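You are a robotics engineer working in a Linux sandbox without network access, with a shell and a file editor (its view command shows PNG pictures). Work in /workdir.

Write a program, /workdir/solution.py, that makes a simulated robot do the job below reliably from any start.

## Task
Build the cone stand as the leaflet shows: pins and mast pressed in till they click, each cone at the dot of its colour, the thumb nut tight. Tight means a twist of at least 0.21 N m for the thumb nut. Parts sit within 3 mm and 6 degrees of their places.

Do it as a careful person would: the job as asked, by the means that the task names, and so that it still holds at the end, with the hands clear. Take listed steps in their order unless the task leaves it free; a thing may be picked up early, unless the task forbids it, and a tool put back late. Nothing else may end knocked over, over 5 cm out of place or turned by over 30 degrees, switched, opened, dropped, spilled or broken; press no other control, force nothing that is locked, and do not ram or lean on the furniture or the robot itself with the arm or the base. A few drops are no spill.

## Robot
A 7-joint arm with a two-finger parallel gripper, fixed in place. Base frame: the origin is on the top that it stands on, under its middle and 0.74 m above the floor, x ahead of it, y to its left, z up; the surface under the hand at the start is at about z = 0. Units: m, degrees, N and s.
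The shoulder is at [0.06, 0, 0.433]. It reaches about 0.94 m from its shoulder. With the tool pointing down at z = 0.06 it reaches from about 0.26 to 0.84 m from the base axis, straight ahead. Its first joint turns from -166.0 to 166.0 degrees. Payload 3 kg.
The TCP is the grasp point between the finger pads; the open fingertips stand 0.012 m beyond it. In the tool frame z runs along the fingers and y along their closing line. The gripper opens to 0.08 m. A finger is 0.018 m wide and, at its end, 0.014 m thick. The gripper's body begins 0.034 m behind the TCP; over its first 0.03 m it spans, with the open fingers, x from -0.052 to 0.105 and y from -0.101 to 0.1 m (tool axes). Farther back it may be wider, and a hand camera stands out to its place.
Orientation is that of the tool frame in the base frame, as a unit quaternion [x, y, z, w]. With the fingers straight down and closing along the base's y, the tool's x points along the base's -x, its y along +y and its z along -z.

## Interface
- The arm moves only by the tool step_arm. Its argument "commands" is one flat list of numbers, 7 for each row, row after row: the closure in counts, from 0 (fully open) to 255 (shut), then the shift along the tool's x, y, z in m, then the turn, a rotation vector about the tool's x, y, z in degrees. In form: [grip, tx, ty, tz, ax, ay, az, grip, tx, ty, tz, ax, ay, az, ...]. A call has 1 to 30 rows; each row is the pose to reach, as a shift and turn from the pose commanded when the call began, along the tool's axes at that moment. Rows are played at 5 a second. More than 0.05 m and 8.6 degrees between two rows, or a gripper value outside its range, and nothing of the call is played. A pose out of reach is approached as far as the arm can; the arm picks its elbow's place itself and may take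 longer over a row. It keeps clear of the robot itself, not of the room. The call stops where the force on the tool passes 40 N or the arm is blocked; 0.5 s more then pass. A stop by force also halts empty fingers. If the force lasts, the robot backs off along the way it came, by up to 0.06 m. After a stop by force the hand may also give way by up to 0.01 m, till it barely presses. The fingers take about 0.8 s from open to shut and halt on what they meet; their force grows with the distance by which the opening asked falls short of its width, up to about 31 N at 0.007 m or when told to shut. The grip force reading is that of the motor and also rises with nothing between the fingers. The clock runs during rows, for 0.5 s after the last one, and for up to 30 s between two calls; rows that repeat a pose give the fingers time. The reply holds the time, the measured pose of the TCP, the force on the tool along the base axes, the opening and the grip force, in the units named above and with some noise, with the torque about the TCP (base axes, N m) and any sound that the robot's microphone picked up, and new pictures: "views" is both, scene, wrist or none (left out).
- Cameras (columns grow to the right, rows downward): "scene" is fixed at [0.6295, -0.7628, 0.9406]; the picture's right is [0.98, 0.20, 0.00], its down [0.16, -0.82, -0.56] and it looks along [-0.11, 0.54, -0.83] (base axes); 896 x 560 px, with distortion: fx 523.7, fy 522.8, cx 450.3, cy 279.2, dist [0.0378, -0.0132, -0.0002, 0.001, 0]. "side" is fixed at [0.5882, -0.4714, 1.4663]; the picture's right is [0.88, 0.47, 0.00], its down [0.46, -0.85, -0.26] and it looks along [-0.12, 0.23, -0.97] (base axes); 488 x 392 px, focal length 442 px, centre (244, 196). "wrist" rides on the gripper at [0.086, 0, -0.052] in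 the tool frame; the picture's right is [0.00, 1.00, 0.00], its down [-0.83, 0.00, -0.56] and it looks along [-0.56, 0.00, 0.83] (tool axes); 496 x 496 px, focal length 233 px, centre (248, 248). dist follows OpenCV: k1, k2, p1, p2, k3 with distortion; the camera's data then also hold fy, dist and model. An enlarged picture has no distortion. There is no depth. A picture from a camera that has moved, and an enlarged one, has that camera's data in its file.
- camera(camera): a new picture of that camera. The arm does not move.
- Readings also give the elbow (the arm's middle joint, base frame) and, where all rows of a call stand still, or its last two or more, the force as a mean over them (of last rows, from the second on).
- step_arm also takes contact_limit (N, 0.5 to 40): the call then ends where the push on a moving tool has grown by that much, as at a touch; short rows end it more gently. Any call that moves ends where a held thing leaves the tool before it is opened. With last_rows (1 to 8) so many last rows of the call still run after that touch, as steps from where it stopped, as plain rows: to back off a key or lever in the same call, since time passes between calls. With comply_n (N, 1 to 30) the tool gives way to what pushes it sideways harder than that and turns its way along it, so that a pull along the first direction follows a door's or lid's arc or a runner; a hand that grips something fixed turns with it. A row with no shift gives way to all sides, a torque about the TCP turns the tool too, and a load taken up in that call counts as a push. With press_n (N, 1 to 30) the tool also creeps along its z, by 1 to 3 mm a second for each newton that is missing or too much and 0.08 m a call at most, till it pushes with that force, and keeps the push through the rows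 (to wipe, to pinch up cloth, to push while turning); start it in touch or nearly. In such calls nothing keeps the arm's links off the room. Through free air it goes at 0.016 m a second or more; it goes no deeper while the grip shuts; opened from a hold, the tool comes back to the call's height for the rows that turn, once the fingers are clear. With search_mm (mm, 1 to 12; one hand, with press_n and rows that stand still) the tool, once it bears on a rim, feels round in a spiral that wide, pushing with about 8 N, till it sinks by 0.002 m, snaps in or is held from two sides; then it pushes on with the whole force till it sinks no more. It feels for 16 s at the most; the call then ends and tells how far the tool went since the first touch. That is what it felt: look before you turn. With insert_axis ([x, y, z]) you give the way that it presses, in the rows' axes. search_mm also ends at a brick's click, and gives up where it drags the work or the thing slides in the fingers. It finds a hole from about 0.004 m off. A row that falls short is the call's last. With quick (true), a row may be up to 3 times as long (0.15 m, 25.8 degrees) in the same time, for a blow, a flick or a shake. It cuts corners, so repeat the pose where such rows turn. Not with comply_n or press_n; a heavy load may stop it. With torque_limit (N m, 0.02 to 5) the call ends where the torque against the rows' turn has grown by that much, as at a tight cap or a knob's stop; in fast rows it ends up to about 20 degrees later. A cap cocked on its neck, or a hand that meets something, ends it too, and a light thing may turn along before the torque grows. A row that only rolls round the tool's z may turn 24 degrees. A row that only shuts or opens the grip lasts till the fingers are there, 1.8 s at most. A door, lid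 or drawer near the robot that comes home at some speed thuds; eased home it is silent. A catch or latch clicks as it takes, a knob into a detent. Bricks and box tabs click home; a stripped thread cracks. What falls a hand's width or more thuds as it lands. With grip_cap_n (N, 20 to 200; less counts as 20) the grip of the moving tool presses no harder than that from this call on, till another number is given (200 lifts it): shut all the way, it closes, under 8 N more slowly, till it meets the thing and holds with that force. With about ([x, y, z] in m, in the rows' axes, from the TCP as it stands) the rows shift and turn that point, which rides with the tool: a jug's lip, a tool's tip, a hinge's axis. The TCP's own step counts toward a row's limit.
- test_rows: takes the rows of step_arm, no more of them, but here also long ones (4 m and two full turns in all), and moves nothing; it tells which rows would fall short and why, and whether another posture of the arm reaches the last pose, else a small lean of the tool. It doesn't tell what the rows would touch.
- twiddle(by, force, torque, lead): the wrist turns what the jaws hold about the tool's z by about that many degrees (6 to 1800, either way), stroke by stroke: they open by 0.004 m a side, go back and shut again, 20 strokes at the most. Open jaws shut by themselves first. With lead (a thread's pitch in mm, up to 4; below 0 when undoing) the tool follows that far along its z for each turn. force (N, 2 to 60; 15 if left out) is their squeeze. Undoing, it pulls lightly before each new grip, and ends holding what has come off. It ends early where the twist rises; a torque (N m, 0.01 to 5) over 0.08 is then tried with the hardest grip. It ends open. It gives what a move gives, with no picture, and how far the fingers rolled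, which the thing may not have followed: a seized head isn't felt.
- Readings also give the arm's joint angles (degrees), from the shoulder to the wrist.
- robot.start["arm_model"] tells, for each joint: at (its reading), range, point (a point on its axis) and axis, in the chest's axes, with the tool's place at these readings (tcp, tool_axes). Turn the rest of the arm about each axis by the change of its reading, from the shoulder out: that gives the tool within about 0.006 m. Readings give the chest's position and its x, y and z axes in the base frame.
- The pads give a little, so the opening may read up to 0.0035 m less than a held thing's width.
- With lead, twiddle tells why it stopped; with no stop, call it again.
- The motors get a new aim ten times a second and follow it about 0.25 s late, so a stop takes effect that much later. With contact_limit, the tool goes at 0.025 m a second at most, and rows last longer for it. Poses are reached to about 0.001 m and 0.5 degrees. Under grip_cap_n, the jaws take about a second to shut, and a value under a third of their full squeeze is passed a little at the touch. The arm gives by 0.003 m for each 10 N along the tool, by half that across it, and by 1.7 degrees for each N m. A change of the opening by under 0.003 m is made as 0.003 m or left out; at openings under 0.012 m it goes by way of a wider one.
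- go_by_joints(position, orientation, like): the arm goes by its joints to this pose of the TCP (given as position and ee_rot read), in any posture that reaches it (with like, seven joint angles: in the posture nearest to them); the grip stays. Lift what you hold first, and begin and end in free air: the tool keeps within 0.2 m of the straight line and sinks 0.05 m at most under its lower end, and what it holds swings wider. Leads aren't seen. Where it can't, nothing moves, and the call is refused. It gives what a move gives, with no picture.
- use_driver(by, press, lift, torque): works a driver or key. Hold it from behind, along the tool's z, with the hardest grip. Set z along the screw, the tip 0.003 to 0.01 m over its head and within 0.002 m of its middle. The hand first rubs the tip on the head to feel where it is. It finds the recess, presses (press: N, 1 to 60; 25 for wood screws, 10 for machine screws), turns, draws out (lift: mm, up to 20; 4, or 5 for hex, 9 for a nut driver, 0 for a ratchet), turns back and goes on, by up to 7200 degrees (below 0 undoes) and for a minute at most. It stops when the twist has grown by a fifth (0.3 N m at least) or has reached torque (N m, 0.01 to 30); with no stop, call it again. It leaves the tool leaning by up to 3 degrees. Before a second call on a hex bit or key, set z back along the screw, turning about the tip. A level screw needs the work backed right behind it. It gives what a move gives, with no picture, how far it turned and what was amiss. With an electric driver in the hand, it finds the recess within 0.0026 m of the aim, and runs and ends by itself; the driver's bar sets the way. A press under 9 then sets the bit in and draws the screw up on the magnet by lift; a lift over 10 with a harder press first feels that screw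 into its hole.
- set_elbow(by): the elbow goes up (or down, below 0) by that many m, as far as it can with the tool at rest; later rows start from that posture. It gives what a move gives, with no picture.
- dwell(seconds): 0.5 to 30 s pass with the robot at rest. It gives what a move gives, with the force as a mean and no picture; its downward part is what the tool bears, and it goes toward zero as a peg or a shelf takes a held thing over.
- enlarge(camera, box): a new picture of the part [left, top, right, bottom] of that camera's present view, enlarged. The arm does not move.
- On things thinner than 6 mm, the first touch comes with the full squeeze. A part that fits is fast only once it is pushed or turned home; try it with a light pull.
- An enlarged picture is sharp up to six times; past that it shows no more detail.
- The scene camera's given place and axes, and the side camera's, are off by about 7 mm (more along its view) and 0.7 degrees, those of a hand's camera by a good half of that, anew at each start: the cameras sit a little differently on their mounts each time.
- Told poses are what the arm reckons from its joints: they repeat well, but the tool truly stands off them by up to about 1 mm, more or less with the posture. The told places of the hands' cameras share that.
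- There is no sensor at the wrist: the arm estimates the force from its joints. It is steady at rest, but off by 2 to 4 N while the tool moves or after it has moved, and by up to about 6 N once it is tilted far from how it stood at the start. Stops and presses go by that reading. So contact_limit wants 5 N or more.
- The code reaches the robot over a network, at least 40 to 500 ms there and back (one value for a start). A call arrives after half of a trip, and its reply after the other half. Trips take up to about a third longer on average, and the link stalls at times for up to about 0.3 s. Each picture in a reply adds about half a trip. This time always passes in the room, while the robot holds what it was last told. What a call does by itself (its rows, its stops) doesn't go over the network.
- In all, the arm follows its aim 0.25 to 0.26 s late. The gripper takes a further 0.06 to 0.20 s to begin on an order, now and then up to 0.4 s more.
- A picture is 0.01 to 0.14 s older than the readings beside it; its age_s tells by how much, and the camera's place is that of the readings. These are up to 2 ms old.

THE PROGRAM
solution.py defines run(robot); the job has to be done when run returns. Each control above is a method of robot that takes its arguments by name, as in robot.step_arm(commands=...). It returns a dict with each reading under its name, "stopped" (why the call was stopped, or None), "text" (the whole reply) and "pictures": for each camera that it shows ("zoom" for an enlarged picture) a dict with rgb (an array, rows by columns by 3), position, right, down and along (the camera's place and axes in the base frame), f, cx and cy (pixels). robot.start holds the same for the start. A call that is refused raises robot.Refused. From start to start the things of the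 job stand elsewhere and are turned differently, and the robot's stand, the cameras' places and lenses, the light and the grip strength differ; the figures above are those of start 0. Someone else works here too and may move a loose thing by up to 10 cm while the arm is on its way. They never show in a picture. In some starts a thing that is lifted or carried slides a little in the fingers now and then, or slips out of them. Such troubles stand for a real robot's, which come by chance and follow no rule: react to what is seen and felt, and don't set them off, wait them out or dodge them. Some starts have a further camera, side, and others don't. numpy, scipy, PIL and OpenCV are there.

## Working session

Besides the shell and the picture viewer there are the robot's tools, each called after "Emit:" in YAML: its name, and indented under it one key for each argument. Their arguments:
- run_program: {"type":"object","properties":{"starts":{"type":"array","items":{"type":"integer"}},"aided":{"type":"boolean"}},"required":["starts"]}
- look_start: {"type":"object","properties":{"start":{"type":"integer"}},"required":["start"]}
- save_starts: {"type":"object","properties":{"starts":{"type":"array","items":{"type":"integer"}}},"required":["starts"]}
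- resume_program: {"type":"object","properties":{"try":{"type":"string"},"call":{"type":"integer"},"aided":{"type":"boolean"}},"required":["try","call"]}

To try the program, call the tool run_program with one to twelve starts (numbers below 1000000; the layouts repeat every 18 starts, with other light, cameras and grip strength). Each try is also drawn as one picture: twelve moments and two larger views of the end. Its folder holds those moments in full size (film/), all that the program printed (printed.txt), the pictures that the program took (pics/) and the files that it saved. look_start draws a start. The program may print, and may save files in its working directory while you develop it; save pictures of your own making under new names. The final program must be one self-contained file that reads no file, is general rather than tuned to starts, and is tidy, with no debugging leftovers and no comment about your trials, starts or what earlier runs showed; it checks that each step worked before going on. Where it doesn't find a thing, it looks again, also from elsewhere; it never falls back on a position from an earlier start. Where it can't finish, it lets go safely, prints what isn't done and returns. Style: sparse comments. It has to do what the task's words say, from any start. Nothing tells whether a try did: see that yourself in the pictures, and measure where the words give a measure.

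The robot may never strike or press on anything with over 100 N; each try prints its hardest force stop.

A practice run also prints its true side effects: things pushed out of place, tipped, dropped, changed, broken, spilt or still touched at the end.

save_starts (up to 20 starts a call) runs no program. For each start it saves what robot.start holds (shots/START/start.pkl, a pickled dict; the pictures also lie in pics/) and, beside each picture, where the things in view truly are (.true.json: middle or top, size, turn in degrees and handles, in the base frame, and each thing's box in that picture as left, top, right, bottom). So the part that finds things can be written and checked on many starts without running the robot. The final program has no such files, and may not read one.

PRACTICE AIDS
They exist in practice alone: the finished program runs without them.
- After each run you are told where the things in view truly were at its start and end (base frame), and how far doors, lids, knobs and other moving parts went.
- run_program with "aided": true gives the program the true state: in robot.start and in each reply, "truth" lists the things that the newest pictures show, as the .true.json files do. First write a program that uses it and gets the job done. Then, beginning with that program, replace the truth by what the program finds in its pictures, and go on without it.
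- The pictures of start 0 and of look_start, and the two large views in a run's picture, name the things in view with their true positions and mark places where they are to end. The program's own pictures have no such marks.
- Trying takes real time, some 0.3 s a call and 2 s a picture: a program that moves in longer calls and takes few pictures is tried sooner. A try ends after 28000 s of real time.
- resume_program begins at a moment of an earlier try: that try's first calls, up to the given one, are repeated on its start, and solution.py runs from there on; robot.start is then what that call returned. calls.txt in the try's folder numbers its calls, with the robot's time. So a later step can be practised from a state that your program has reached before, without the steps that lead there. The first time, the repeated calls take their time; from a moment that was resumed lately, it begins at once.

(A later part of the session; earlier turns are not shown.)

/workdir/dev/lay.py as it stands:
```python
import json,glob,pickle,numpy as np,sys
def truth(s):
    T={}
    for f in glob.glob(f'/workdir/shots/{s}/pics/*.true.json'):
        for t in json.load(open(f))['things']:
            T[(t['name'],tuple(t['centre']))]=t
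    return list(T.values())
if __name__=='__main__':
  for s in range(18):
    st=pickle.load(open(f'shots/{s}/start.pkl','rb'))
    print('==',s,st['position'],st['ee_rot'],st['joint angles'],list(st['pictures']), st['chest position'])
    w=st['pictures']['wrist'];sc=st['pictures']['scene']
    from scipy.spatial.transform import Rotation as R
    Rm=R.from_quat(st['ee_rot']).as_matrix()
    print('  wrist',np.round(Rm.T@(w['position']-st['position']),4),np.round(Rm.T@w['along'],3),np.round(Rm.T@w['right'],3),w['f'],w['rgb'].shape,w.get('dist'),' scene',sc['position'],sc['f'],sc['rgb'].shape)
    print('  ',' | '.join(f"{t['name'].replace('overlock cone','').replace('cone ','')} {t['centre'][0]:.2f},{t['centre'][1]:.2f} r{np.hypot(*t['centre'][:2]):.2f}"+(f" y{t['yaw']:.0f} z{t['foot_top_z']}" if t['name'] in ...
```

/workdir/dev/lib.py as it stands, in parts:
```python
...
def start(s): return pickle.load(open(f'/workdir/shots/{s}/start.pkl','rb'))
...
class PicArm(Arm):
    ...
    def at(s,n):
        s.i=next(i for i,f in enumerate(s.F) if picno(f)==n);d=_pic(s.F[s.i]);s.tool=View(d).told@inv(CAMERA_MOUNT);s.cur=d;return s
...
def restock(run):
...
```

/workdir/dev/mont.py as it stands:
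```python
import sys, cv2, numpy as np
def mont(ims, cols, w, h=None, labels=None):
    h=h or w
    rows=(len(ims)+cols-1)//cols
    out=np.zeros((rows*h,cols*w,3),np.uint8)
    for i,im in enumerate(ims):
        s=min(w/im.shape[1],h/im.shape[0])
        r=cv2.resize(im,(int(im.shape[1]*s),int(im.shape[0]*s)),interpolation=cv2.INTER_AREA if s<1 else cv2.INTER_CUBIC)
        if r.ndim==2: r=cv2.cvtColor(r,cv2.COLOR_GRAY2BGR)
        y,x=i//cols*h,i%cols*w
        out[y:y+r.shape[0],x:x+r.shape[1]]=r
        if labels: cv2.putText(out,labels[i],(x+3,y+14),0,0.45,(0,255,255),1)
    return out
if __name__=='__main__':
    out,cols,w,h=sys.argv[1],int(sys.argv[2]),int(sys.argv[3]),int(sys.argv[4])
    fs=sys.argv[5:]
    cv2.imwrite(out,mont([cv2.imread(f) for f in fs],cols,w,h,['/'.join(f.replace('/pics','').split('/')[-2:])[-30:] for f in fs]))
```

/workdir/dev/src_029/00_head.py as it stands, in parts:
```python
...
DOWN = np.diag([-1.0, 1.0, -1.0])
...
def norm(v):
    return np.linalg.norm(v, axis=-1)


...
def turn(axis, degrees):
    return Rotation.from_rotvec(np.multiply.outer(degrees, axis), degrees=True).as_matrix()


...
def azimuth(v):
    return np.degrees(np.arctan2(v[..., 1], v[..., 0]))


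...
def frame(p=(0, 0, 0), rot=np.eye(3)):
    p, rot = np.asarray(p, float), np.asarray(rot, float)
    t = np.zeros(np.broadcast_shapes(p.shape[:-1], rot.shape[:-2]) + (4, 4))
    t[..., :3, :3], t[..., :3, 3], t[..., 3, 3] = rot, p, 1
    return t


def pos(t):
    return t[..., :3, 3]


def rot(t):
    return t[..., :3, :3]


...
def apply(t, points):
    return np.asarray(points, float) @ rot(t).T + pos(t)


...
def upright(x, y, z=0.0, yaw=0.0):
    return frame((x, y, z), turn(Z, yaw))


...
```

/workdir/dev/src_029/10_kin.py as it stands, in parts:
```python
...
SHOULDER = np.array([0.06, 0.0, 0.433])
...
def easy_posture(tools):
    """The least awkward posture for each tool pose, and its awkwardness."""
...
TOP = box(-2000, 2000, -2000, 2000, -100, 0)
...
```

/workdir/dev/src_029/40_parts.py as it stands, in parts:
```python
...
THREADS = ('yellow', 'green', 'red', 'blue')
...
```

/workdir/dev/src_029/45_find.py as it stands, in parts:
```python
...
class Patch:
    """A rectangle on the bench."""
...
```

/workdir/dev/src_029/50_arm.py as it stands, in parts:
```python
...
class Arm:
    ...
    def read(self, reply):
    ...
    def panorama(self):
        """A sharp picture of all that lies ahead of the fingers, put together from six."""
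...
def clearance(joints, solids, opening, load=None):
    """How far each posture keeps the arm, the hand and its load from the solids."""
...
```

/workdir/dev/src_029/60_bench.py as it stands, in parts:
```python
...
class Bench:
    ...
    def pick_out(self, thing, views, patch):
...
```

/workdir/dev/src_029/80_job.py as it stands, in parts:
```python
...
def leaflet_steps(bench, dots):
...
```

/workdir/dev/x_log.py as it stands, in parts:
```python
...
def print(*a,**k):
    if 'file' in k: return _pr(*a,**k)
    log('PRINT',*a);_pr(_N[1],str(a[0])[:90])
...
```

View /workdir/runs/029_start3209/film.png

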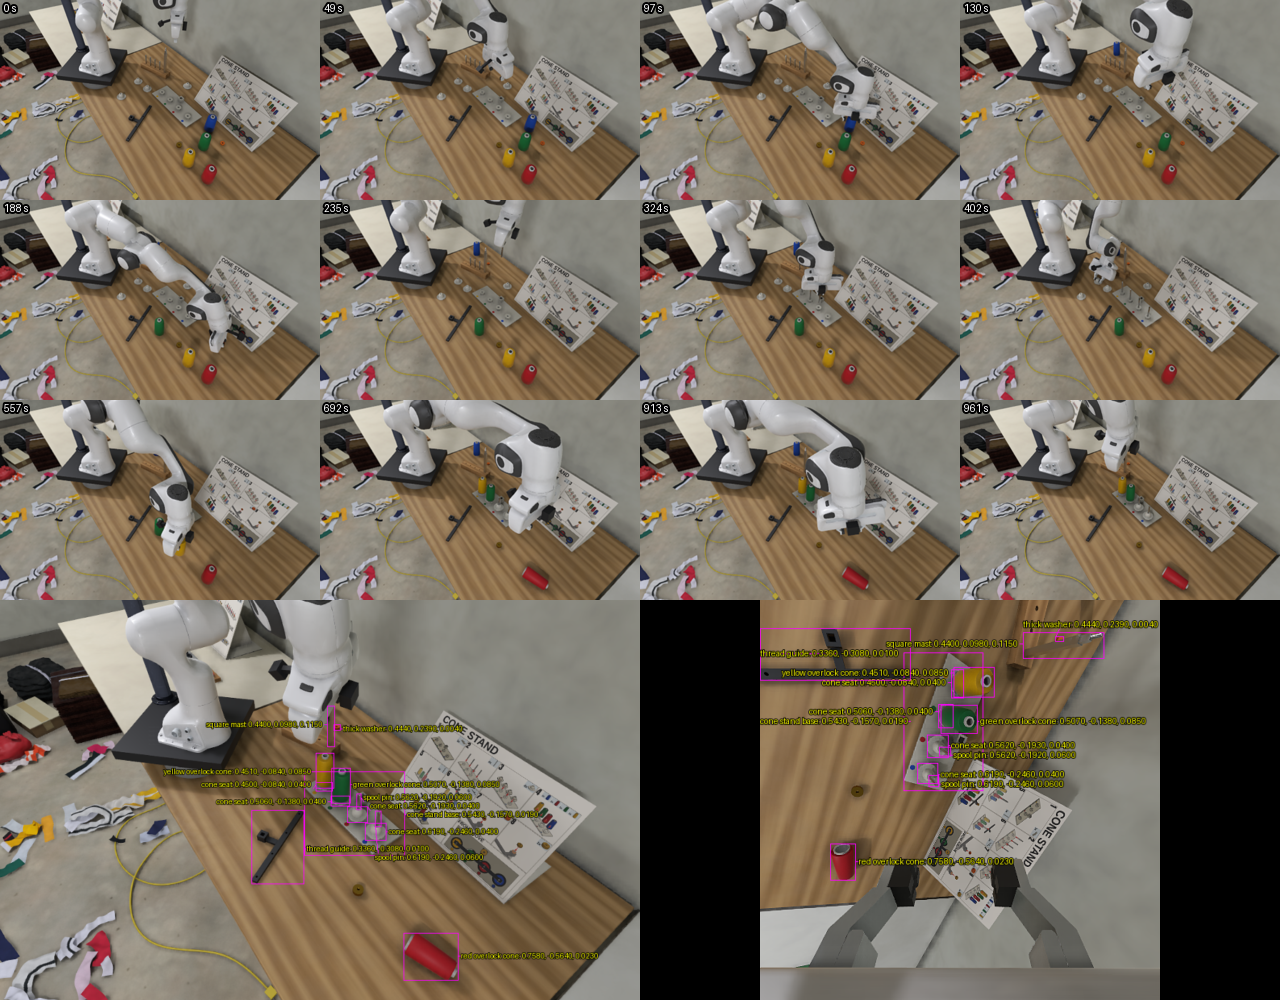

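```bash
cd /workdir && ls runs/029_start3209 runs/029_start3209/film; grep -n -i 'force\|stopp' runs/029_start3114/calls.txt | head; head -5 runs/029_start3114/calls.txt; cat dev/lib.py; cat dev/t_plan.py; cat dev/t_fall.py
```

```text
runs/029_start3209:
calls.txt
film
film.png
pics
printed.txt
solution.py

runs/029_start3209/film:
00_0s.png
01_49s.png
02_97s.png
03_130s.png
04_188s.png
05_235s.png
06_324s.png
07_402s.png
08_557s.png
09_692s.png
10_913s.png
11_961s.png
1 1.8 s step_arm
2 2.1 s camera
3 5.0 s go_by_joints
4 6.0 s step_arm
5 6.1 s camera
import os
os.environ["OMP_NUM_THREADS"]=os.environ["OPENBLAS_NUM_THREADS"]="1"
import glob,sys,json,pickle,time,os
sys.path.insert(0,'/workdir/dev')
exec(compile(''.join(open(f).read() for f in sorted(glob.glob('/workdir/src/*.py'))),'/workdir/dev/_all.py','exec'))
open('/workdir/dev/_all.py','w').write(''.join(open(f).read() for f in sorted(glob.glob('/workdir/src/*.py'))))
np.set_printoptions(precision=4,suppress=True,linewidth=170)
from lay import truth
from mont import mont
def start(s): return pickle.load(open(f'/workdir/shots/{s}/start.pkl','rb'))
def save(name,ims,cols,w,h=None,labels=None): cv2.imwrite(f'/workdir/v/{name}.png',mont([np.ascontiguousarray(i[...,::-1]) if i.ndim==3 else i for i in ims],cols,w,h,labels))
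SHOTS=sorted(int(s) for s in os.listdir('/workdir/shots'))
def unpack(d):
    v=View.__new__(View);v.__dict__.update(d)
    if 'hand' not in d: v.hand=v.covered([] if v.tool is None else [s.moved(v.tool) for s in hand_outline(v.opening)])
    if v.rgb.ndim<3: v.rgb=cv2.imdecode(v.rgb,1);v.hand=cv2.imdecode(v.hand,0)>0
    return v
def views(run): return [unpack(d) for d in pickle.load(open(f'/workdir/runs/{run}/views.pkl','rb'))]
def draw(view,shape,pose,im=None,col=(0,255,0),hiding=(),scale=1):
    im=cv2.resize(view.rgb,None,fx=scale,fy=scale,interpolation=cv2.INTER_CUBIC) if im is None else im
    p,t=showing(shape,pose,view,hiding)
    for u in (view.project(apply(pose,p))+.5)*scale-.5: cv2.circle(im,tuple(int(round(c*16)) for c in u),14,col,-1,cv2.LINE_AA,4)
    return im
SURVEYS={int(r.split('start')[1]):r for r in sorted(os.listdir('/workdir/runs')) if r[:3] in('005','007','008')}
def survey(s):
    V=views(SURVEYS[s]);P=V[1::2]
    g=np.median([v.balance() for v in P],0)
    for v in P: v.gain=g;v.kept={}
    return P
import re,ast
def texts(run):
    out={}
    for blk in open(f'/workdir/runs/{run}/texts.txt').read().split('\n#'):
        L=blk.lstrip('#').split('\n');d={'call':L[0].split()[1],'args':L[0]}
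        for l in L[1:]:
            k,_,v=l.partition(': ')
            try: d[k]=np.array(ast.literal_eval(v))
            except Exception: d[k]=v
        out[int(L[0].split()[0])]=d
    return out
KK={k.name:k for k in [BASE,LEAFLET,RACK,PIN,MAST,SEAT,GUIDE,WASHER,NUT]+CONES}
class _FA: opening=.05
def state(run,i=0):
    f=sorted(glob.glob(f'/workdir/runs/{run}/fits/s*.pkl'))[i] if i<20 else f'/workdir/runs/{run}/fits/s{i:04d}.pkl'
    d=pickle.load(open(f,'rb'));a=_FA();a.joints=d['joints'];a.correction=d['corr'];a.gain=d['gain'];b=Bench(a);b.patch=Patch(*d['patch']);b.fixed=[Solid(*d['wall'])];b.tag=d['tag']
    for n,p,m,l in d['things']:
        t=Thing(KK[n],p);t.mounted,t.lost=m,l;b.things.append(t)
    a.jump=lambda q:setattr(a,'joints',q);a.play=lambda *x:0;a.aim=0
    return b
def panos(run,lo=0,hi=9999,b=None):
    V=[unpack(pickle.load(open(f,'rb'))) for f in sorted(glob.glob(f'/workdir/runs/{run}/fits/p*.pkl')) if lo<=int(f[-8:-4])<=hi]
    for v in V:
        if b: v.gain=b.arm.gain;v.pose=v.told@b.arm.correction
    return V
def fitdata(run,n):
    v,k,g,p,h=pickle.load(open(f'/workdir/runs/{run}/fits/{n:03d}.pkl','rb'));return unpack(v),KK[k[0]],g,p,[Solid(*x) for x in h]
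def scenes(run):
    out=[]
    for f in sorted(glob.glob(f'/workdir/runs/{run}/pics/*scene.png')):
        d=json.load(open(f[:-4]+'.json'));d['rgb']=cv2.imread(f)[...,::-1];out.append(d)
    return out

def leafcases():
    D={};[D.update(pickle.load(open(f'/workdir/dev/leaf{i}.pkl','rb'))) for i in (0,1)];return dict(sorted(D.items()))
def leafcase(r):
    d=leafcases()[r];V=[unpack(pickle.load(open(f,'rb'))) for f in sorted(glob.glob(f'/workdir/runs/{r}/fits/p*.pkl'))[:4]]
    for v in V: v.pose=v.told@d['corr'];v.gain=d['gain']
    return V,Patch(*d['patch']),ROBOT_STAND[:1]+solids_of([Thing(KK[n],p) for n,p in d['things']]),d['T']

def _pic(f):
    d=json.load(open(f[:-4]+'.json'));d['rgb']=cv2.imread(f)[...,::-1];return d
def picfiles(run): return sorted(glob.glob(f'/workdir/runs/{run}/pics/*.png'),key=lambda f:int(os.path.basename(f).split('_')[0]))
def picno(f): return int(os.path.basename(f).split('_')[0])
class PicArm(Arm):
    "replays the pictures of an unlogged run"
    def __init__(s,run):
        s.F=picfiles(run);s.correction,s.gain,s.opening=np.eye(4),np.zeros(3),.08;s.joints=np.array([0,-10,0,125,0,65,0.]);s.aim=0
        s.starts=[picno(f) for i,f in enumerate(s.F) if 'wrist' in f and picno(f) and len(s.F[i+1:i+7])==6 and all('zoom' in g for g in s.F[i+1:i+7]) and picno(s.F[i+6])-picno(f)<9]
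    def at(s,n):
        s.i=next(i for i,f in enumerate(s.F) if picno(f)==n);d=_pic(s.F[s.i]);s.tool=View(d).told@inv(CAMERA_MOUNT);s.cur=d;return s
    def look(s): return s.view(s.cur)
    def enlarged(s,*a): s.i+=1;return _pic(s.F[s.i])
    def jump(s,q): s.joints=q
    def play(s,*a): pass
def restock(run):
    a=PicArm(run);b=Bench(a);c=f'/workdir/runs/{run}/stock.pkl'
    if not os.path.exists(c):
        V=[a.at(n).panorama() for n in a.starts[:4]];assert not b.take_stock(V)
        leaflet,=b.all(LEAFLET);b.patch.pose=max(b.patch.pose@spins(180),key=lambda s:pos(inv(s)@leaflet.pose)[1]);b.fixed=[find_wall(V,b.patch,solids_of(b.things))]
        V+=[a.at(n).panorama() for n in a.starts[4:8]];base,=b.all(BASE);a.correction=calibrate(V,[base.pose]);base.pose=settle(BASE,base.pose,V,b.hiding(base),4)[0]
        pickle.dump((a.correction,a.gain,(b.patch.pose,b.patch.half),(b.fixed[0].pose,b.fixed[0].half),[(t.kind.name,t.pose) for t in b.things]),open(c,'wb'))
    a.correction,a.gain,p,w,T=pickle.load(open(c,'rb'));b.patch=Patch(*p);b.fixed=[Solid(*w)];b.things=[Thing(KK[n],p) for n,p in T];return b
exec(open('/workdir/dev/lib.py').read())
KINDS={k.name:k for k,_ in KIT}
class FakeArm: opening=.05;joints=np.array([0,-10,0,125,0,65,0.])
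def make(pose,half,wall,T):
    b=Bench(FakeArm());b.patch=Patch(pose,half);b.fixed=[Solid(*wall)]
    b.things=[Thing(KINDS[n],p) for n,p in T];rack,=b.all(FULL_RACK);rack.kind=RACK
    b.things+=[Thing(k,rack.pose@frame((x*MM,0,5*MM))) for k,x in [(MAST,0)]+[(PIN,x) for x in RACK_HOLES]]
    b.arm.jump=lambda q:setattr(b.arm,'joints',q);b.arm.play=lambda *a:0;b.arm.aim=0
    return b
def layout(s): return make(*pickle.load(open(f'/workdir/dev/found_{s}.pkl','rb')))
def do(b,st):
    th=st.thing;out=''
    for _ in range(6):
        try: b.look_at(th.points.mean(0)*(1,1,0),.4)
        except Trouble as e: out+='LOOK!'
        ch=choose_grip(b,st)
        if not ch and (o:=blocker(b,th)):
            out+=f'aside-{o.kind.name[:4]}('+do(b,lay_bys(b,o)[0])+') ';continue
        if not ch:
            sw=next((s for s in itertools.islice(sweeps(b,th),8) if b.way(b.arm.joints,s[0].joints)),None)
            if not sw: return out+f'NONE!{np.round(pos(th.pose),2)}'
            th.pose=shifted(th.pose,sw[1]*.85);out+='sweep ';k=th.kind
            if b.all(BASE)[0].solids[0].distance(th.points.mean(0)*(1,1,0))>0: th.pose=shifted(th.pose,-apply(th.pose,k.points if stands(th) else k.shape.edges[:,:3])[:,2].min()*Z)
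            continue
        hold,pick=ch
        b.arm.joints=pick.joints;b.held=th;b.in_hand=inv(hold.pose);b.arm.opening=hold.width;th.pose=link_frames(pick.joints)[7]@b.in_hand
        tg=next((o for o in [st]+lay_bys(b,th) if put_stances(b,o,hold)),None)
        try: put=b.approach(put_stances(b,tg,hold) if tg else rest_stances(b,th,hold))
        except Trouble: b.held=None;return out+'NOWAY!'
        b.held=None;b.arm.opening+=PLAY
        if tg: th.pose=tg.goal
        else:
            p=put.tool@b.in_hand;t=tilt_of(p);out+=f'rest{t:.0f}/';k=th.kind
            to=0 if t<RIGHTS_ITSELF.get(k,0)+5 else 180 if t>150 and k in(NUT,GUIDE,WASHER) else k.lying
            A=turn(unit(np.cross(Z,p[:3,2])),to-t)@rot(p);p=frame(apply(p,k.middle)-A@k.middle,A)
            th.pose=shifted(p,-apply(p,k.shape.edges[:,:3] if to else k.points)[:,2].min()*Z)
        if tg is not st or pick.cost+put.cost>9: out+=f"{'' if tg is st else 'relay'}{hold.lean:.0f}:{pick.cost:.0f}+{put.cost:.0f} "
        if tg is st: return out
    return out+'LOOP!'
def job(b):
    out='';B=Builder.__new__(Builder);B.bench=b;L=[];B.carry_out=lambda st:L.append('early '+st.thing.kind.name[:4]+do(b,st))
    for t in barred(b,leaflet_steps(b,THREADS)): B.bring_within_reach(t)
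    out=' '.join(L)+' '
    for st in leaflet_steps(b,THREADS):
        r=do(b,st);st.thing.pose=st.goal
        if r: out+=f'{st.thing.kind.name[:4]}:{r} '
    return out
def one(s):
    t0=time.time();return f'{s:2d} '+job(layout(s))+f'{time.time()-t0:.0f}s'
if __name__=='__main__':
    from multiprocessing import Pool
    with Pool(2) as p:
        for o in p.imap(one,[int(a) for a in sys.argv[1:]] or range(18)): print(o,flush=True)
def why(b,q,th):
    c,r=arm_balls(q[None]);hc,hr=placed_balls(link_frames(q[None])[7],PALM_BALLS);o=[]
    for n,S in [(t.kind.name,t.solids) for t in b.things if t is not th]+[('stand',ROBOT_STAND),('trunk',ROBOT_TRUNK),('wall',b.fixed),('top',[TOP])]:
        d=np.min([s.distance(c[0]) for s in S],0)-r-8*MM
        o+=[(round(float(d.min()/MM)),f'arm{d.argmin()}',n)]*(n!='trunk')+[(round(float(gaps(hc,hr,S)[0]/MM)),'hand',n)]
    return sorted(o)[:3]
_n=__name__;__name__='x';exec(open('/workdir/dev/t_plan.py').read());__name__=_n
def setup(seed):
    rng=np.random.default_rng(seed);b=layout(seed%18);S=leaflet_steps(b,THREADS);i=rng.integers(16)
    for st in S[:i]: st.thing.pose=st.goal
    st=S[i];th=st.thing;k=th.kind;a=pos(th.pose);g=pos(st.goal)
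    tilt=k.lying if k in(PIN,MAST,SEAT) or k in CONES else rng.choice([0,0,180 if k is NUT else 167 if k is GUIDE else 0])
    for _ in range(999):
        c=(a+rng.uniform()*(g-a)+rng.normal(0,.05,3))*(1,1,0);A=turn(Z,rng.uniform(0,360))@turn(X,tilt)
        p=frame(c-A@k.middle,A);E=k.shape.edges[:,:3] if tilt else k.points;p=shifted(p,-apply(p,E)[:,2].min()*Z)
        if S[0].base.solids[0].distance(c+.005*Z)<0: p=shifted(p,.0102*Z)
        P=np.vstack([apply(p,E),apply(p,k.points)[apply(p,k.points)[:,2]>apply(p,E)[:,2].min()]])
        if min(s.distance(P).min() for s in b.solids(th)+ROBOT_STAND)>0 and np.all(abs(apply(inv(b.patch.pose),c)[:2])<b.patch.half-.02): break
    th.pose=p;return b,st,i,tilt
def one3(seed):
    t0=time.time();b,st,i,tilt=setup(seed);c=st.thing.points.mean(0)
    return f'{seed:3d} {i} {st.thing.kind.name[:4]} t{tilt} {np.round(c,2)} '+do(b,st)+f' {time.time()-t0:.0f}s'
if __name__=='__main__':
    from multiprocessing import Pool
    with Pool(2) as p:
        for o in p.imap(one3,eval(sys.argv[1])): print(o,flush=True)
```

```bash
cd /workdir && cat src/10_kin.py; sed -n 1,146p src/40_parts.py
```

```text
# ---------------------------------------------------------------- the arm's kinematics and shape

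SHOULDER = np.array([0.06, 0.0, 0.433])
LINKS = [(0.06, 0.433, 0), (0, 0, -90), (0, 0.316, 90), (0.0825, 0, 90),
         (-0.0825, 0.384, -90), (0, 0, 90), (0.088, 0, 90)]
FLANGE = frame((0, 0, 0.207), turn(Z, 135))
JOINT_SIGN = np.array([1, 1, 1, -1, 1, -1, 1])
JOINT_ZERO = np.array([0, 0, 0, 0, 0, 180, 45])
JOINT_LOW = np.array([-164, -99, -164, 27, -164, -33, -209])
JOINT_HIGH = np.array([164, 99, 164, 174, 164, 179, 119])
LAST_JOINTS = np.arange(JOINT_LOW[6] + 4.0, JOINT_HIGH[6], 8)
CAMERA_MOUNT = frame((0.0862, -0.0008, -0.0511), turn(Y, -34.2) @ turn(Z, 90))

# Balls (x, y, z, radius in mm) that cover each link.
LINK_BALLS = {
    2: [(0, 0, -140, 60), (0, 0, -80, 60), (40, 20, -30, 60), (82, 55, 0, 57)],
    3: [(0, 0, 0, 58), (0, 0, 55, 57), (-45, 35, 25, 58), (-82, 90, 0, 58)],
    4: [(0, 0, -240, 57), (0, 20, -190, 55), (0, 65, -140, 38), (0, 85, -95, 34),
        (0, 90, -55, 40), (0, 80, 0, 54), (0, 35, 0, 56)],
    5: [(0, 0, 8, 54), (45, 5, 8, 54), (88, 40, 0, 50), (88, 0, 5, 52), (88, -35, 0, 48)],
    6: [(0, 0, 65, 47), (0, 0, 88, 47), (25, 50, 82, 26), (50, 25, 82, 26),
        (45, 68, 86, 21), (68, 45, 86, 21)],
}
PALM_BALLS = MM * np.array(
    [(x, y, -44, 10) for x in (-9, 9) for y in np.linspace(-91, 91, 19)]
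    + [(0, y, -60, 22) for y in np.linspace(-82, 82, 11)]
    + [(0, y, -82, 26) for y in np.linspace(-80, 80, 9)]
    + [(0, y, -104, 30) for y in np.linspace(-76, 76, 7)]
    + [(x, y, z, 10) for x in (-13, 13) for y in (-93, 93) for z in (-60, -76, -92)]
    + [(0, 88, -125, 18)]
    + [(-42, y, z, 13) for y in (-9, 9) for z in (-60, -81)]
    + [(94, 0, -64, 22), (70, 0, -77, 12), (54, 0, -85, 12), (38, 0, -92, 12)])
FINGER_BALLS = [(-3, 7, 4, 7), (3, 7, 4, 7), (-3, 7, -4, 7), (3, 7, -4, 7),
                (0, 13, -16, 10), (0, 16, -28, 11)]
TIP_CORNERS = [(x, y, 11, 0) for x in (-10, 0, 10) for y in (0, 15)]


def finger_balls(opening, balls=FINGER_BALLS):
    return MM * np.array([(x, side * (y + opening / 2 / MM), z, r)
                          for side in (-1, 1) for x, y, z, r in balls])


def tip_height(tools, opening):
    """How high the lowest corner of the fingertips is."""
    corner = np.array([9 * MM, opening / 2 + 14 * MM])
    return tools[..., 2, 3] + 12 * MM * tools[..., 2, 2] - abs(tools[..., 2, :2]) @ corner


def link_frames(joints):
    """Frames of the seven links and the tool, for any array of joint readings."""
    angles = np.radians(np.asarray(joints, float) * JOINT_SIGN + JOINT_ZERO)
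    t, frames = np.eye(4), []
    for i, (a, d, alpha) in enumerate(LINKS):
        c, s = np.cos(angles[..., i]), np.sin(angles[..., i])
        spin = np.zeros(c.shape + (4, 4)) + frame((0, 0, d))
        spin[..., 0, 0], spin[..., 0, 1], spin[..., 1, 0], spin[..., 1, 1] = c, -s, s, c
        t = t @ frame((a, 0, 0), turn(X, alpha)) @ spin
        frames.append(t)
    return frames + [t @ FLANGE]


def postures(tool, last):
    """Both wrist branches that reach the tool poses with the given last joint; NaN if none."""
    shape = np.broadcast_shapes(tool.shape[:-2], np.shape(last))
    t7 = np.broadcast_to(tool @ inv(FLANGE), shape + (4, 4)).reshape(-1, 4, 4)
    q7 = np.broadcast_to(last, shape).ravel() + JOINT_ZERO[6]
    r6 = rot(t7) @ turn(Z, -q7) @ turn(X, -90)
    v = np.einsum('nij,ni->nj', r6, SHOULDER - pos(t7) + 0.088 * r6[:, :, 0])
    upper, fore = np.hypot(0.0825, 0.316), np.hypot(0.0825, 0.384)
    cosine = (upper ** 2 + fore ** 2 - np.sum(v * v, 1)) / (2 * upper * fore)
    q4 = (np.arccos(np.clip(cosine, -1, 1)) - np.pi
          - np.arctan2(0.0825, 0.316) - np.arctan2(0.0825, 0.384))
    dx = 0.0825 - 0.0825 * np.cos(q4) - 0.316 * np.sin(q4)
    dy = 0.0825 * np.sin(q4) - 0.316 * np.cos(q4) - 0.384
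    sine = v[:, 2] / dx
    first = np.arcsin(np.clip(sine, -1, 1))
    found = []
    for q5 in (first, np.where(first > 0, np.pi, -np.pi) - first):
        q6 = np.arctan2(dy, dx * np.cos(q5)) - np.arctan2(v[:, 1], v[:, 0])
        d4, d5, d6 = np.degrees([q4, q5, q6])
        r3 = (r6 @ turn(Z, -d6) @ turn(X, -90) @ turn(Z, -d5) @ turn(X, 90)
              @ turn(Z, -d4) @ turn(X, -90))
        side = np.where(r3[:, 2, 0] <= 0, 1, -1)
        q1 = np.arctan2(side * r3[:, 1, 2], side * r3[:, 0, 2])
        q2 = side * np.arccos(np.clip(r3[:, 2, 2], -1, 1))
        q3 = np.arctan2(side * r3[:, 2, 1], -side * r3[:, 2, 0])
        q = np.stack([*np.degrees([q1, q2, q3]), d4, d5, (d6 + 60) % 360 - 60, q7], -1)
        q = (q - JOINT_ZERO) * JOINT_SIGN
        q[(abs(cosine) > 1) | (abs(sine) > 1) | (joint_room(q) < 0)] = np.nan
        found.append(q.reshape(shape + (7,)))
    return np.stack(found, -2)


def joint_room(joints):
    return np.minimum(joints - JOINT_LOW, JOINT_HIGH - joints).min(-1)


def awkwardness(joints):
    room = np.minimum(joints - JOINT_LOW, JOINT_HIGH - joints)
    near_limit = np.clip(1 - room / [25, 20, 25, 12, 25, 20, 30], 0, 1) ** 2
    cost = (joints[..., 2] / 45) ** 2 + (joints[..., 4] / 110) ** 2 + 4 * near_limit.sum(-1)
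    return np.nan_to_num(cost, nan=np.inf)


def easy_posture(tools):
    """The least awkward posture for each tool pose, and its awkwardness."""
    tools = np.asarray(tools).reshape(-1, 4, 4)
    last, rows = LAST_JOINTS, np.arange(len(tools))
    for span in (7, 1, 0):
        found = postures(tools[:, None], last).reshape(len(tools), -1, 7)
        best = found[rows, awkwardness(found).argmin(1)]
        last = np.nan_to_num(best[:, 6:]) + np.linspace(-span, span, 9)
    return best, awkwardness(best)


def follow(joints, tools, rounds=5):
    """The postures that the arm glides into on its way to nearby poses; NaN where it can't."""
    q = np.nan_to_num(joints)
    for _ in range(rounds):
        frames = link_frames(q)
        miss = np.concatenate([pos(tools) - pos(frames[7]), 0.3 * np.radians(
            rotvec(rot(tools) @ np.swapaxes(rot(frames[7]), 1, 2)))], 1)
        jac = np.stack([np.concatenate([np.cross(f[:, :3, 2], pos(frames[7]) - pos(f)),
                                        0.3 * f[:, :3, 2]], 1) for f in frames[:7]], 2) * JOINT_SIGN
        back = np.swapaxes(jac, 1, 2)
        step = back @ np.linalg.solve(jac @ back + 1e-4 * np.eye(6), miss[..., None])
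        q = np.clip(q + np.clip(np.degrees(step[..., 0]), -20, 20), JOINT_LOW + 1, JOINT_HIGH - 1)
    q[(norm(miss) > MM) | np.isnan(joints).any(1)] = np.nan
    return q


def placed_balls(frames, balls):
    centres = balls[:, :3] @ np.swapaxes(rot(frames), -1, -2) + pos(frames)[..., None, :]
    return centres, balls[:, 3]


def arm_balls(joints):
    frames = link_frames(joints)
    parts = [placed_balls(frames[i], MM * np.array(b)) for i, b in LINK_BALLS.items()]
    return np.concatenate([c for c, _ in parts], -2), np.concatenate([r for _, r in parts])


class Solid:
    """A box, or a cylinder round its z, that the robot has to keep off."""

    def __init__(self, pose, half, is_round=False):
        self.pose, self.half, self.is_round = pose, np.asarray(half, float), is_round

    def moved(self, pose):
        return Solid(pose @ self.pose, self.half, self.is_round)

    def corners(self):
        circle, square = heading(np.arange(0, 360, 30)), np.sign(heading([45, 135, 225, 315]))
        around = circle if self.is_round else square
        return apply(self.pose, np.vstack([around - Z, around + Z]) * self.half)

    @property
    def top(self):
        return self.corners()[:, 2].max()

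    def points(self):
        """Points all over it, about a centimetre apart."""
        x, y, z = (np.linspace(-1, 1, int(half / (6 * MM)) + 2) for half in self.half)
        around = heading(np.arange(0, 360, 30))[:, :2] if self.is_round else itertools.product(x, y)
        return apply(self.pose, np.array([(*xy, up) for xy in around for up in z]) * self.half)

    def distance(self, points):
        d = abs((points - pos(self.pose)) @ rot(self.pose))
        if self.is_round:
            d = [np.hypot(d[..., 0], d[..., 1]) - self.half[0], d[..., 2] - self.half[2]]
        else:
            d = [d[..., i] - self.half[i] for i in range(3)]
        outside = np.sqrt(sum(np.maximum(e, 0) ** 2 for e in d))
        return outside + np.minimum(np.maximum.reduce(d), 0)


def box(x0, x1, y0, y1, z0, z1):
    low, high = MM * np.array([x0, y0, z0]), MM * np.array([x1, y1, z1])
    return Solid(frame((low + high) / 2), (high - low) / 2)


def post(radius, z0, z1, x=0, y=0):
    return Solid(frame(MM * np.array([x, y, (z0 + z1) / 2])),
                 MM * np.array([radius, radius, (z1 - z0) / 2]), True)


def hand_outline(opening):
    """What the hand's own camera sees of the fingers and the palm."""
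    y = opening / 2 / MM
    finger = [box(-9, 9, y + 1, y + 14, -8, 11), box(-10, 10, y + 3, y + 18, -16, -8),
              box(-10, 10, y + 3, y + 27, -36, -16)]
    return (finger + [solid.moved(frame(rot=turn(Z, 180))) for solid in finger]
            + [box(-20, 20, -101, 101, -62, -34)])


TOP = box(-2000, 2000, -2000, 2000, -100, 0)
ROBOT_STAND = [box(-205, 152, -132, 222, 72, 101), post(45, 100, 1500, -155, 180),
               post(115, 0, 75)]
ROBOT_TRUNK = [post(90, 100, 240, 50), post(125, 240, 500, 60)]


def gaps(centres, radii, solids, reach=0.06):
    """For each set of balls, its least distance to the solids, up to reach."""
    least = np.full(len(centres), reach)
    middle = centres.mean(1)
    size = (norm(centres - middle[:, None]) + radii).max(1)
    for solid in solids:
        near = solid.distance(middle) - size < least
        if near.any():
            least[near] = np.minimum(least[near], (solid.distance(centres[near]) - radii).min(1))
    return least


# ---------------------------------------------------------------- the parts of the kit, in mm

BOSSES, BOSS_Y, DOT_Y, SOCKET_Y = (-117, -39, 39, 117), -12, -50, 40
FOOT, SHOULDER_Z = 10, 190
RACK_HOLES = (-45, -85, -125, -165)
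THREADS = ('yellow', 'green', 'red', 'blue')


class Kind:
    """What a part looks like. It is sought by its colour in its sections at the given levels.
    Period is the turn after which it looks the same again, 0 for a round part; lying is its
    tilt when it has fallen over."""

    def __init__(self, name, colour, shape, solids, levels, period=0, lying=90):
        self.name, self.colour, self.shape, self.solids = name, colour, shape, solids
        self.levels, self.period, self.lying = MM * np.array(levels), period, lying
        self.points = np.vstack([solid.points() for solid in solids])
        self.middle = self.points.mean(0)
        self.reach = norm(self.points - self.middle).max()
        self.radius, self.height = norm(self.points[:, :2]).max(), self.points[:, 2].max()

    def looks(self, pose):
        return LYING_PIN if self is PIN and 60 < tilt_of(pose) < 120 else self.shape


class Thing:
    def __init__(self, kind, pose):
        self.kind, self.pose = kind, pose
        self.mounted = self.lost = False
        self.failed_grips, self.searches = [], 0

    @property
    def solids(self):
        return [solid.moved(self.pose) for solid in self.kind.solids]

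    @property
    def points(self):
        return apply(self.pose, self.kind.points)

    def is_off(self, pose):
        return norm(pos(pose) - pos(self.pose)) > 2.5 * MM


def solids_of(things):
    return [solid for thing in things for solid in thing.solids]


class Assembly:
    """The shape of the base with the things on it. Those that have play only hide edges."""

    def __init__(self, things):
        self.parts = [Thing(thing.kind, inv(things[0].pose) @ thing.pose) for thing in things]

    def outline(self, eye):
        edges = []
        for part in (part for part in self.parts if part.kind in (BASE, PIN, SEAT, MAST)):
            points, tangents = part.kind.shape.outline(apply(inv(part.pose), eye))
            points, tangents = apply(part.pose, points), tangents @ rot(part.pose).T
            others = solids_of(other for other in self.parts if other is not part)
            edges.append(np.hstack([points, tangents])[unhidden(points, eye, others)])
        return np.hsplit(np.vstack(edges), 2)


def base_shape():
    shape = Shape().block(-160, 160, -60, 60, 0, 9, foot=False)
    shape.block(-13, 13, SOCKET_Y - 13, SOCKET_Y + 13, 10, 38, foot=False)
    shape.square(8.77, 38, SOCKET_Y).square(7.21, 36.5, SOCKET_Y)
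    for x in BOSSES:
        shape.lathe([(16, 10), (16, 26)], (1,), x, BOSS_Y, foot=False)
        shape.ring(5.64, 26, x, BOSS_Y).ring(4.08, 24.5, x, BOSS_Y).ring(6.9, 10.15, x, DOT_Y)
    return shape


def with_pin(shape, x=0, z=0):
    return shape.lathe([(2.7, z), (4, z + 1.5), (4, z + 98.5), (2.7, z + 100)], (3,), x)


def with_mast(shape, z=0):
    shape.block(-7, 7, -7, 7, z, z + 180).block(-5, 5, -5, 5, z + 180, z + 199.5, foot=False)
    return shape.lathe([(3, z + 199.5), (3, z + 217.4), (1.9, z + 219)], (2,), foot=False)


def rack_shape(filled):
    shape = Shape(3).block(-195, 25, -28, 28, 0, 35, foot=False)
    for x in RACK_HOLES * filled:
        with_pin(shape, x, 5)
    return with_mast(shape, 5) if filled else shape


def guide_shape():
    shape = Shape().block(-12, 12, -12, 12, 0, 20).square(5.2, 18.5)
    shape.block(-8, 8, -45, -11, 0, 9).block(-130, 130, -60, -44, 0, 9)
    for x in BOSSES:
        shape.ring(2.8, 9, x, -52)
    return shape


def cone_shape():
    shape = Shape().lathe([(24.6, 4.8), (27, 7.8), (22.4, 99), (19.5, 103)])
    return shape.lathe([(10, 103), (10, 110)], (0, 1)).ring(6.9, 110)


def leaflet_shape():
    shape = Shape()
    corners = [(-210.5, 0, 4.5), (210.5, 0, 4.5), (210.5, 148.5, 261.7), (-210.5, 148.5, 261.7)]
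    for a, b in zip(corners, np.roll(corners, 1, 0)):
        shape.line(a, b)
    return shape


BASE = Kind('base', 'pale', base_shape(),
            [box(-160, 160, -60, 60, 0, 10), box(-13, 13, SOCKET_Y - 13, SOCKET_Y + 13, 10, 38)]
            + [post(16, 10, 26, x, BOSS_Y) for x in BOSSES], [8], 360)
LEAFLET = Kind('leaflet', 'pale', leaflet_shape(),
               [box(-212, 212, 0, 12, 0, 304).moved(frame(-3 * MM * Y, turn(X, -30))),
                box(-212, 212, 145, 205, 0, 240), box(-212, 212, 75, 145, 0, 120)], [10], 360)
RACK = Kind('rack', 'steel', rack_shape(False), [box(-195, 25, -28, 28, 0, 35)], [], 360)
FULL_RACK = Kind('rack with the pins and the mast', 'steel', rack_shape(True),
                 RACK.solids + [post(5, 35, 224)] + [post(4, 35, 105, x) for x in RACK_HOLES],
                 [45, 60, 75, 90, 100, 210], 360)
PIN = Kind('pin', 'steel', with_pin(Shape(5)), [post(4, 0, 100)], [40, 55, 70, 85, 95])
# The flanks of a lying pin mirror the bench, so it looks thinner.
LYING_PIN = Shape(5).lathe([(2.2, 0), (3.1, 1.5), (3.1, 98.5), (2.2, 100)])
MAST = Kind('mast', 'steel', with_mast(Shape(8)),
            [box(-7, 7, -7, 7, 0, 180), box(-5, 5, -5, 5, 180, 199.5), post(3, 199.5, 219)],
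            [50, 80, 110, 140, 170], 90)
SEAT = Kind('seat', 'pale',
            Shape().lathe([(28, 0), (28, 4)], (1,))
            .lathe([(15, 4), (15, 18), (9, 28)], (2,), foot=False).ring(4.35, 28),
            [post(28, 0, 4), post(15, 4, 20), post(12, 20, 28)], [3], lying=127)
CONES = [Kind(f'{colour} cone', colour, cone_shape(),
              [post(27, 0, 50), post(24.8, 50, 103), post(10, 103, 110)], [15, 55, 90], lying=93)
         for colour in THREADS]
GUIDE = Kind('thread guide', 'black', guide_shape(),
             [box(-12, 12, -12, 12, 0, 20), box(-8, 8, -44, -12, 0, 9),
              box(-130, 130, -60, -44, 0, 9)], [6], 360)
UNDERSIDE = [(0, -1)] * 2
WASHER = Kind('washer', 'orange',
              Shape().lathe([(11, 0), (11, 8)], (0, 1)).ring(4.2, 8).ring(4.2, 0, faces=UNDERSIDE),
              [post(11, 0, 8)], [4])
NUT = Kind('thumb nut', 'brass',
           Shape().lathe([(13.7, 4), (13.7, 14)], (1,)).ring(3.15, 13.5)
           .ring(8.5, 0, faces=UNDERSIDE).ring(3.15, 0, faces=UNDERSIDE),
           [post(8.5, 0, 4), post(14, 4, 14)], [9])
```

```bash
cd /workdir && cat src/50_arm.py
```

```text
# ---------------------------------------------------------------- moving

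OPEN = 0.08


class Arm:
    """The robot's controls in terms of poses, with its latest readings."""

    def __init__(self, robot):
        self.robot = robot
        self.correction, self.gain = np.eye(4), np.zeros(3)
        self.sounds, self.knocks = '', 0
        self.read(robot.start)
        self.aim, self.asked = self.tool, self.opening

    def read(self, reply):
        self.reply = reply
        self.tool = frame(reply['position'], Rotation.from_quat(reply['ee_rot']).as_matrix())
        self.joints = np.array(reply['joint angles'], float)
        self.opening = reply['opening']
        self.sounds += str(reply.get('heard', ''))
        self.force = np.array(reply.get('mean force', reply['wrist_force']), float)
        self.torque = np.array(reply['wrist_torque'], float)

    def call(self, control, **arguments):
        try:
            self.read(getattr(self.robot, control)(**arguments))
        except self.robot.Refused as refusal:
            raise Trouble(f'{control} was refused: {refusal}') from None
        return self.reply['stopped']

    def play(self, poses, **options):
        """Plays the poses as rows; returns why it was stopped, if it was."""
        closure = float(np.clip(255 * (1 - self.asked / OPEN), 0, 255))
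        for first in range(0, len(poses), 30):
            batch = np.array(poses[first:first + 30])
            steps = inv(self.aim) @ batch
            rows = np.column_stack([np.full(len(batch), closure), pos(steps), rotvec(rot(steps))])
            stopped = self.call('step_arm', commands=rows.ravel().tolist(), **options)
            if not stopped and norm(pos(self.tool) - pos(batch[-1])) > 14 * MM:
                stopped = 'the arm fell short'
            self.aim = self.tool if stopped or 'out of reach' in self.reply['text'] else batch[-1]
            if stopped:
                return stopped
        return None

    def line(self, *goals, step=0.03, rest=1, **options):
        poses = [self.aim]
        for goal in goals:
            way = inv(poses[-1]) @ goal
            count = int(max(norm(pos(way)) / step, norm(rotvec(rot(way))) / 7)) + 1
            poses += list(between(poses[-1], goal, np.arange(1, count + 1) / count))
        return self.play(poses[1:] + poses[-1:] * rest, **options)

    def move_by(self, shift, **options):
        return self.line(shifted(self.aim, shift), **options)

    def grip(self, opening, **options):
        self.asked = opening
        self.play([self.aim] * 2, **options)

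    def jump(self, joints, halvings=3):
        """Goes to a posture, in shorter legs if the robot finds no way."""
        goal, before = link_frames(joints)[7], self.joints
        try:
            stopped = self.call('go_by_joints', position=pos(goal).tolist(), like=joints.tolist(),
                                orientation=Rotation.from_matrix(rot(goal)).as_quat().tolist())
        except Trouble:
            if halvings:
                self.jump((self.joints + joints) / 2, halvings - 1)
                return self.jump(joints, halvings - 1)
            stopped = self.line(goal)
        self.aim = self.tool if stopped else goal
        if stopped and 'blocked' in stopped:
            self.knocks += 1
            back = before - self.joints
            self.line(link_frames(self.joints + back * 8 / max(abs(back).max(), 8))[7])
        if stopped:
            raise Trouble(f'the arm was stopped on its way: {stopped}')

    def view(self, picture):
        hand = [solid.moved(self.tool) for solid in hand_outline(self.opening)]
        return View(picture, self.correction, self.gain, hand)

    def look(self):
        return self.view(self.robot.camera(camera='wrist')['pictures']['wrist'])

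    def enlarged(self, left, top, side):
        corners = [int(left), int(top), int(left + side), int(top + side)]
        return self.robot.enlarge(camera='wrist', box=corners)['pictures']['zoom']

    def close_up(self, points, margin=8 * MM):
        """An enlarged picture that just takes in the points."""
        lens = self.robot.start['pictures']['wrist']
        width = lens['rgb'].shape[1]
        local = apply(inv(self.tool @ CAMERA_MOUNT @ self.correction), points)
        flat = local[:, :2] / np.maximum(local[:, 2:], 0.01)
        pixels = (lens['cx'], lens['cy']) + lens['f'] * flat
        rim = lens['f'] * margin / np.maximum(local[:, 2:], 0.05)
        low, high = np.clip([(pixels - rim).min(0), (pixels + rim).max(0)], 0, width)
        least = max(width / 6, lens['f'] * 0.09 / max(local[:, 2].mean(), 0.05))
        side = int(min(max((high - low).max(), least), width))
        return self.view(self.enlarged(*np.clip((low + high - side) // 2, 0, width - side), side))

    def panorama(self):
        """A sharp picture of all that lies ahead of the fingers, put together from six."""
        wide = self.look().rgb
        side = wide.shape[1] // 3
        tiles = [[self.enlarged(col * side, row * side, side) for col in range(3)]
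                 for row in range(2)]

        def evened(row, col):
            rgb, same = tiles[row][col]['rgb'], wide[row * side:, col * side:][:side, :side]
            return np.clip(np.rint(rgb * (same.mean((0, 1)) / rgb.mean((0, 1)))), 0, 255)

        whole = np.vstack([np.hstack([evened(row, col) for col in range(3)]) for row in range(2)])
        return self.view({**tiles[0][0], 'rgb': whole})


def looking_at(target, eye, yaw, above_centre=18):
    """Tool poses that put the camera at the eye, with the target ahead of the fingers."""
    along = unit(target - eye)
    right = unit(np.cross(heading(yaw), along))
    along = np.broadcast_to(along, right.shape)
    axes = np.stack([right, np.cross(along, right), along], -1) @ turn(X, -above_centre)
    return frame(eye, axes) @ inv(CAMERA_MOUNT)


def hand_clearance(tools, solids, opening, load=None):
    balls = [PALM_BALLS] + ([] if opening is None else [finger_balls(opening)])
    if load is not None:
        balls.append(np.column_stack([load, np.zeros(len(load))]))
    return gaps(*placed_balls(tools, np.vstack(balls)), solids + ROBOT_STAND + ROBOT_TRUNK)


def clearance(joints, solids, opening, load=None):
    """How far each posture keeps the arm, the hand and its load from the solids."""
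    valid, joints = ~np.isnan(joints).any(1), np.nan_to_num(joints)
    centres, radii = arm_balls(joints)
    least = np.minimum(hand_clearance(link_frames(joints)[7], solids, opening, load),
                       gaps(centres, radii + 8 * MM, solids + ROBOT_STAND))
    return np.where(valid, least, -1.0)


class Router:
    """Finds postures that lead from start to goal in free air; room gives their clearance."""

    def __init__(self, start, goal, room, margin):
        self.ends, self.room, self.margin = np.array([start, goal]), room, margin
        self.end_tools, end_room = link_frames(self.ends)[7], room(self.ends)
        self.end_margins = np.minimum(0.6 * end_room, end_room - 2 * MM)

    def is_free(self, a, b):
        path = np.linspace(a, b, int(abs(b - a).max() / 1.5) + 4)
        tools = link_frames(path)[7]
        places = pos(tools)
        off_line = norm(places - np.linspace(places[0], places[-1], len(path))).max()
        if off_line > 0.15 or places[:, 2].min() < places[[0, -1], 2].min() - 0.03:
            return False
        apart = np.maximum(norm(places[:, None] - pos(self.end_tools)) - 0.08, 0)
        turned = abs(rot(tools)[:, None] - rot(self.end_tools)).max((2, 3))
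        needed = np.minimum((self.end_margins + 0.1 * apart + 0.015 * turned).min(1), self.margin)
        return all(np.all(self.room(path[::every]) >= needed[::every]) for every in (7, 1))

    def rises(self, end):
        q, tool = self.ends[end], self.end_tools[end]
        out = azimuth(pos(tool) - SHOULDER)
        shifts = [up * Z + aside for up in (0.04, 0.09, 0.16, 0.24, 0.34)
                  for aside in (0, *0.1 * heading(out + np.arange(0, 360, 90)))]
        raised = follow(np.tile(q, (len(shifts), 1)), shifted(tool, np.array(shifts)), 8)
        raised = raised[self.room(raised) > self.margin]
        ways = [[q]] + [[q, other] for other in raised if self.is_free(q, other)]
        ready = np.array([out, -10, 0, 125, 0, 65, q[6]])
        return ways + [way + [ready] for way in ways if self.is_free(way[-1], ready)][:1]

    def plain(self):
        """Straight there, or over the top."""
        if self.is_free(*self.ends):
            return [self.ends[1]]
        pairs = itertools.product(self.rises(0), self.rises(1))
        for up, down in sorted(pairs, key=lambda pair: effort(pair[0] + pair[1][::-1])):
            legs = np.linspace(up[-1], down[-1], int(abs(up[-1] - down[-1])[:4].max() / 60) + 2)
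            if all(self.is_free(a, b) for a, b in zip(legs, legs[1:])):
                return up[1:] + list(legs[1:-1]) + down[::-1]
        return None

    def winding(self):
        """Grows a tree of postures from each end till the two meet."""
        low = np.maximum(self.ends.min(0) - 35, JOINT_LOW + 3)
        high = np.minimum(self.ends.max(0) + 35, JOINT_HIGH - 3)
        trees = [self.rises(0), self.rises(1)]
        for i, aim in enumerate(np.random.default_rng(0).uniform(low, high, (200, 7))):
            tips = [None, None]
            for end in (i % 2, 1 - i % 2):
                tip = min(trees[end], key=lambda way: effort([way[-1], aim]))
                for q in np.linspace(tip[-1], aim, int(abs(aim - tip[-1]).max() / 15) + 2)[1:]:
                    if not self.is_free(tip[-1], q):
                        break
                    tip = tip + [q]
                    trees[end].append(tip)
                tips[end], aim = tip, tip[-1]
            if np.allclose(tips[0][-1], tips[1][-1]):
                return self.shortened(tips[0] + tips[1][-2::-1])
        return None

    def shortened(self, way):
        if len(way) < 2:
            return []
        far = next((i for i in range(len(way) - 1, 1, -1) if self.is_free(way[0], way[i])), 1)
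        return [way[far]] + self.shortened(way[far:])


def effort(stops):
    return np.sum(norm(np.diff(stops, axis=0) * (1, 1, 0.5, 1, 0.4, 0.4, 0.2)) + 10)
```

```bash
cd /workdir && cat > /tmp/c1.py <<'E'
exec(open('/workdir/dev/lib.py').read())
R='029_start3209';b=restock(R);a=b.arm;S=leaflet_steps(b,THREADS);print(a.starts)
for st in S[:10]: st.thing.pose=st.goal;st.thing.mounted=True
S[11].thing.pose=upright(.338,.345,0,0);S[14].thing.pose=upright(.444,.239,0,0)
th=S[10].thing;a.opening=.04
V=[a.at(n).panorama() for n in a.starts[8:11]]
p=b.pick_out(th,V,Patch(frame((.72,-.54,0)),(.2,.2)));print(p);th.pose=p
pickle.dump(p,open('/tmp/cone.pkl','wb'))
for z in (0,.055,.103,.11): q=apply(p,z*Z);print(z,q,norm((q-SHOULDER)[:2]))
print('axis az',azimuth(rot(p)[:,2]),'radial az',azimuth(pos(p)-SHOULDER))
for z in (.008,.023,.035,.05):
  for sl in (45,52,58,64,70):
    d=np.arange(.75,.95,.001);T=frame(SHOULDER*(1,1,0)+d[:,None]*X+z*Z)@frame(rot=DOWN@turn(Y,sl))
    best=0
    for spin in (0,180):
      for s in (sl,-sl):
        T=frame(SHOULDER*(1,1,0)+d[:,None]*X+z*Z)@frame(rot=turn(Z,spin)@DOWN@turn(Y,s))
        if T[0,0,2]<0: continue
        q,c=easy_posture(T);ok=np.isfinite(c)&(clearance(q,[TOP],None)>.0025)
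        if ok.any(): best=max(best,d[ok].max())
    print(z,sl,round(best,3),end=' | ')
  print()
E
python /tmp/c1.py; python - <<'E'
import pickle
s=pickle.load(open('/workdir/shots/0/start.pkl','rb'));print([j['range'] for j in s['arm_model']['joints']] if 'joints' in s['arm_model'] else s['arm_model'])
E
```

```text
[5, 15, 25, 34, 44, 54, 63, 74, 511, 520, 529, 547, 557, 566, 593, 602, 611, 638, 647, 656]
[[ 0.4462  0.0518  0.8934  0.7089]
 [ 0.8948 -0.0134 -0.4462 -0.5391]
 [-0.0112  0.9986 -0.0523  0.0275]
 [ 0.      0.      0.      1.    ]]
0 [ 0.7089 -0.5391  0.0275] 0.8435971209687323
0.055 [ 0.758  -0.5636  0.0247] 0.8971622395247177
0.103 [ 0.8009 -0.585   0.0222] 0.944037662303005
0.11 [ 0.8072 -0.5882  0.0218] 0.9508824818476617
axis az -26.538277336557766 radial az -39.71887456725324
0.008 45 0.839 | 0.008 52 0 | 0.008 58 0 | 0.008 64 0 | 0.008 70 0 | 
0.023 45 0.848 | 0.023 52 0.841 | 0.023 58 0 | 0.023 64 0 | 0.023 70 0 | 
0.035 45 0.855 | 0.035 52 0.849 | 0.035 58 0.838 | 0.035 64 0 | 0.035 70 0 | 
0.05 45 0.862 | 0.05 52 0.858 | 0.05 58 0.848 | 0.05 64 0 | 0.05 70 0 | 
{'at': [-45.01, 0.63, -1.28, 143.75, 0.01, 35.6, -46.32], 'range': [[-164.0, 164.0], [-99.0, 99.0], [-164.0, 164.0], [6.0, 174.0], [-164.0, 164.0], [-33.0, 179.0], [-209.0, 119.0]], 'point': [[0.06, 0.0, 0.0], [0.06, 0.0, 0.0], [0.0625, -0.0025, 0.316], [0.1195, -0.0621, 0.3151], [0.3203, -0.2722, 0.051], [0.3203, -0.2722, 0.051], [0.3811, -0.3359, -0.056]], 'axis': [[0.0, 0.0, 1.0], [0.7072, 0.707, 0.0], [0.0078, -0.0078, 0.9999], [0.7228, 0.6911, -0.0002], [0.4023, -0.4211, -0.8129], [0.7229, 0.691, -0.0001], [0.0001, -0.0003, -1.0]], 'slides': [False, False, False, False, False, False, False], 'tcp': [0.3812, -0.3359, -0.156], 'tool_axes': [[-1.0, -0.0005, -0.0001], [-0.0005, 1.0, -0.0003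], [0.0001, -0.0003, -1.0]]}
```

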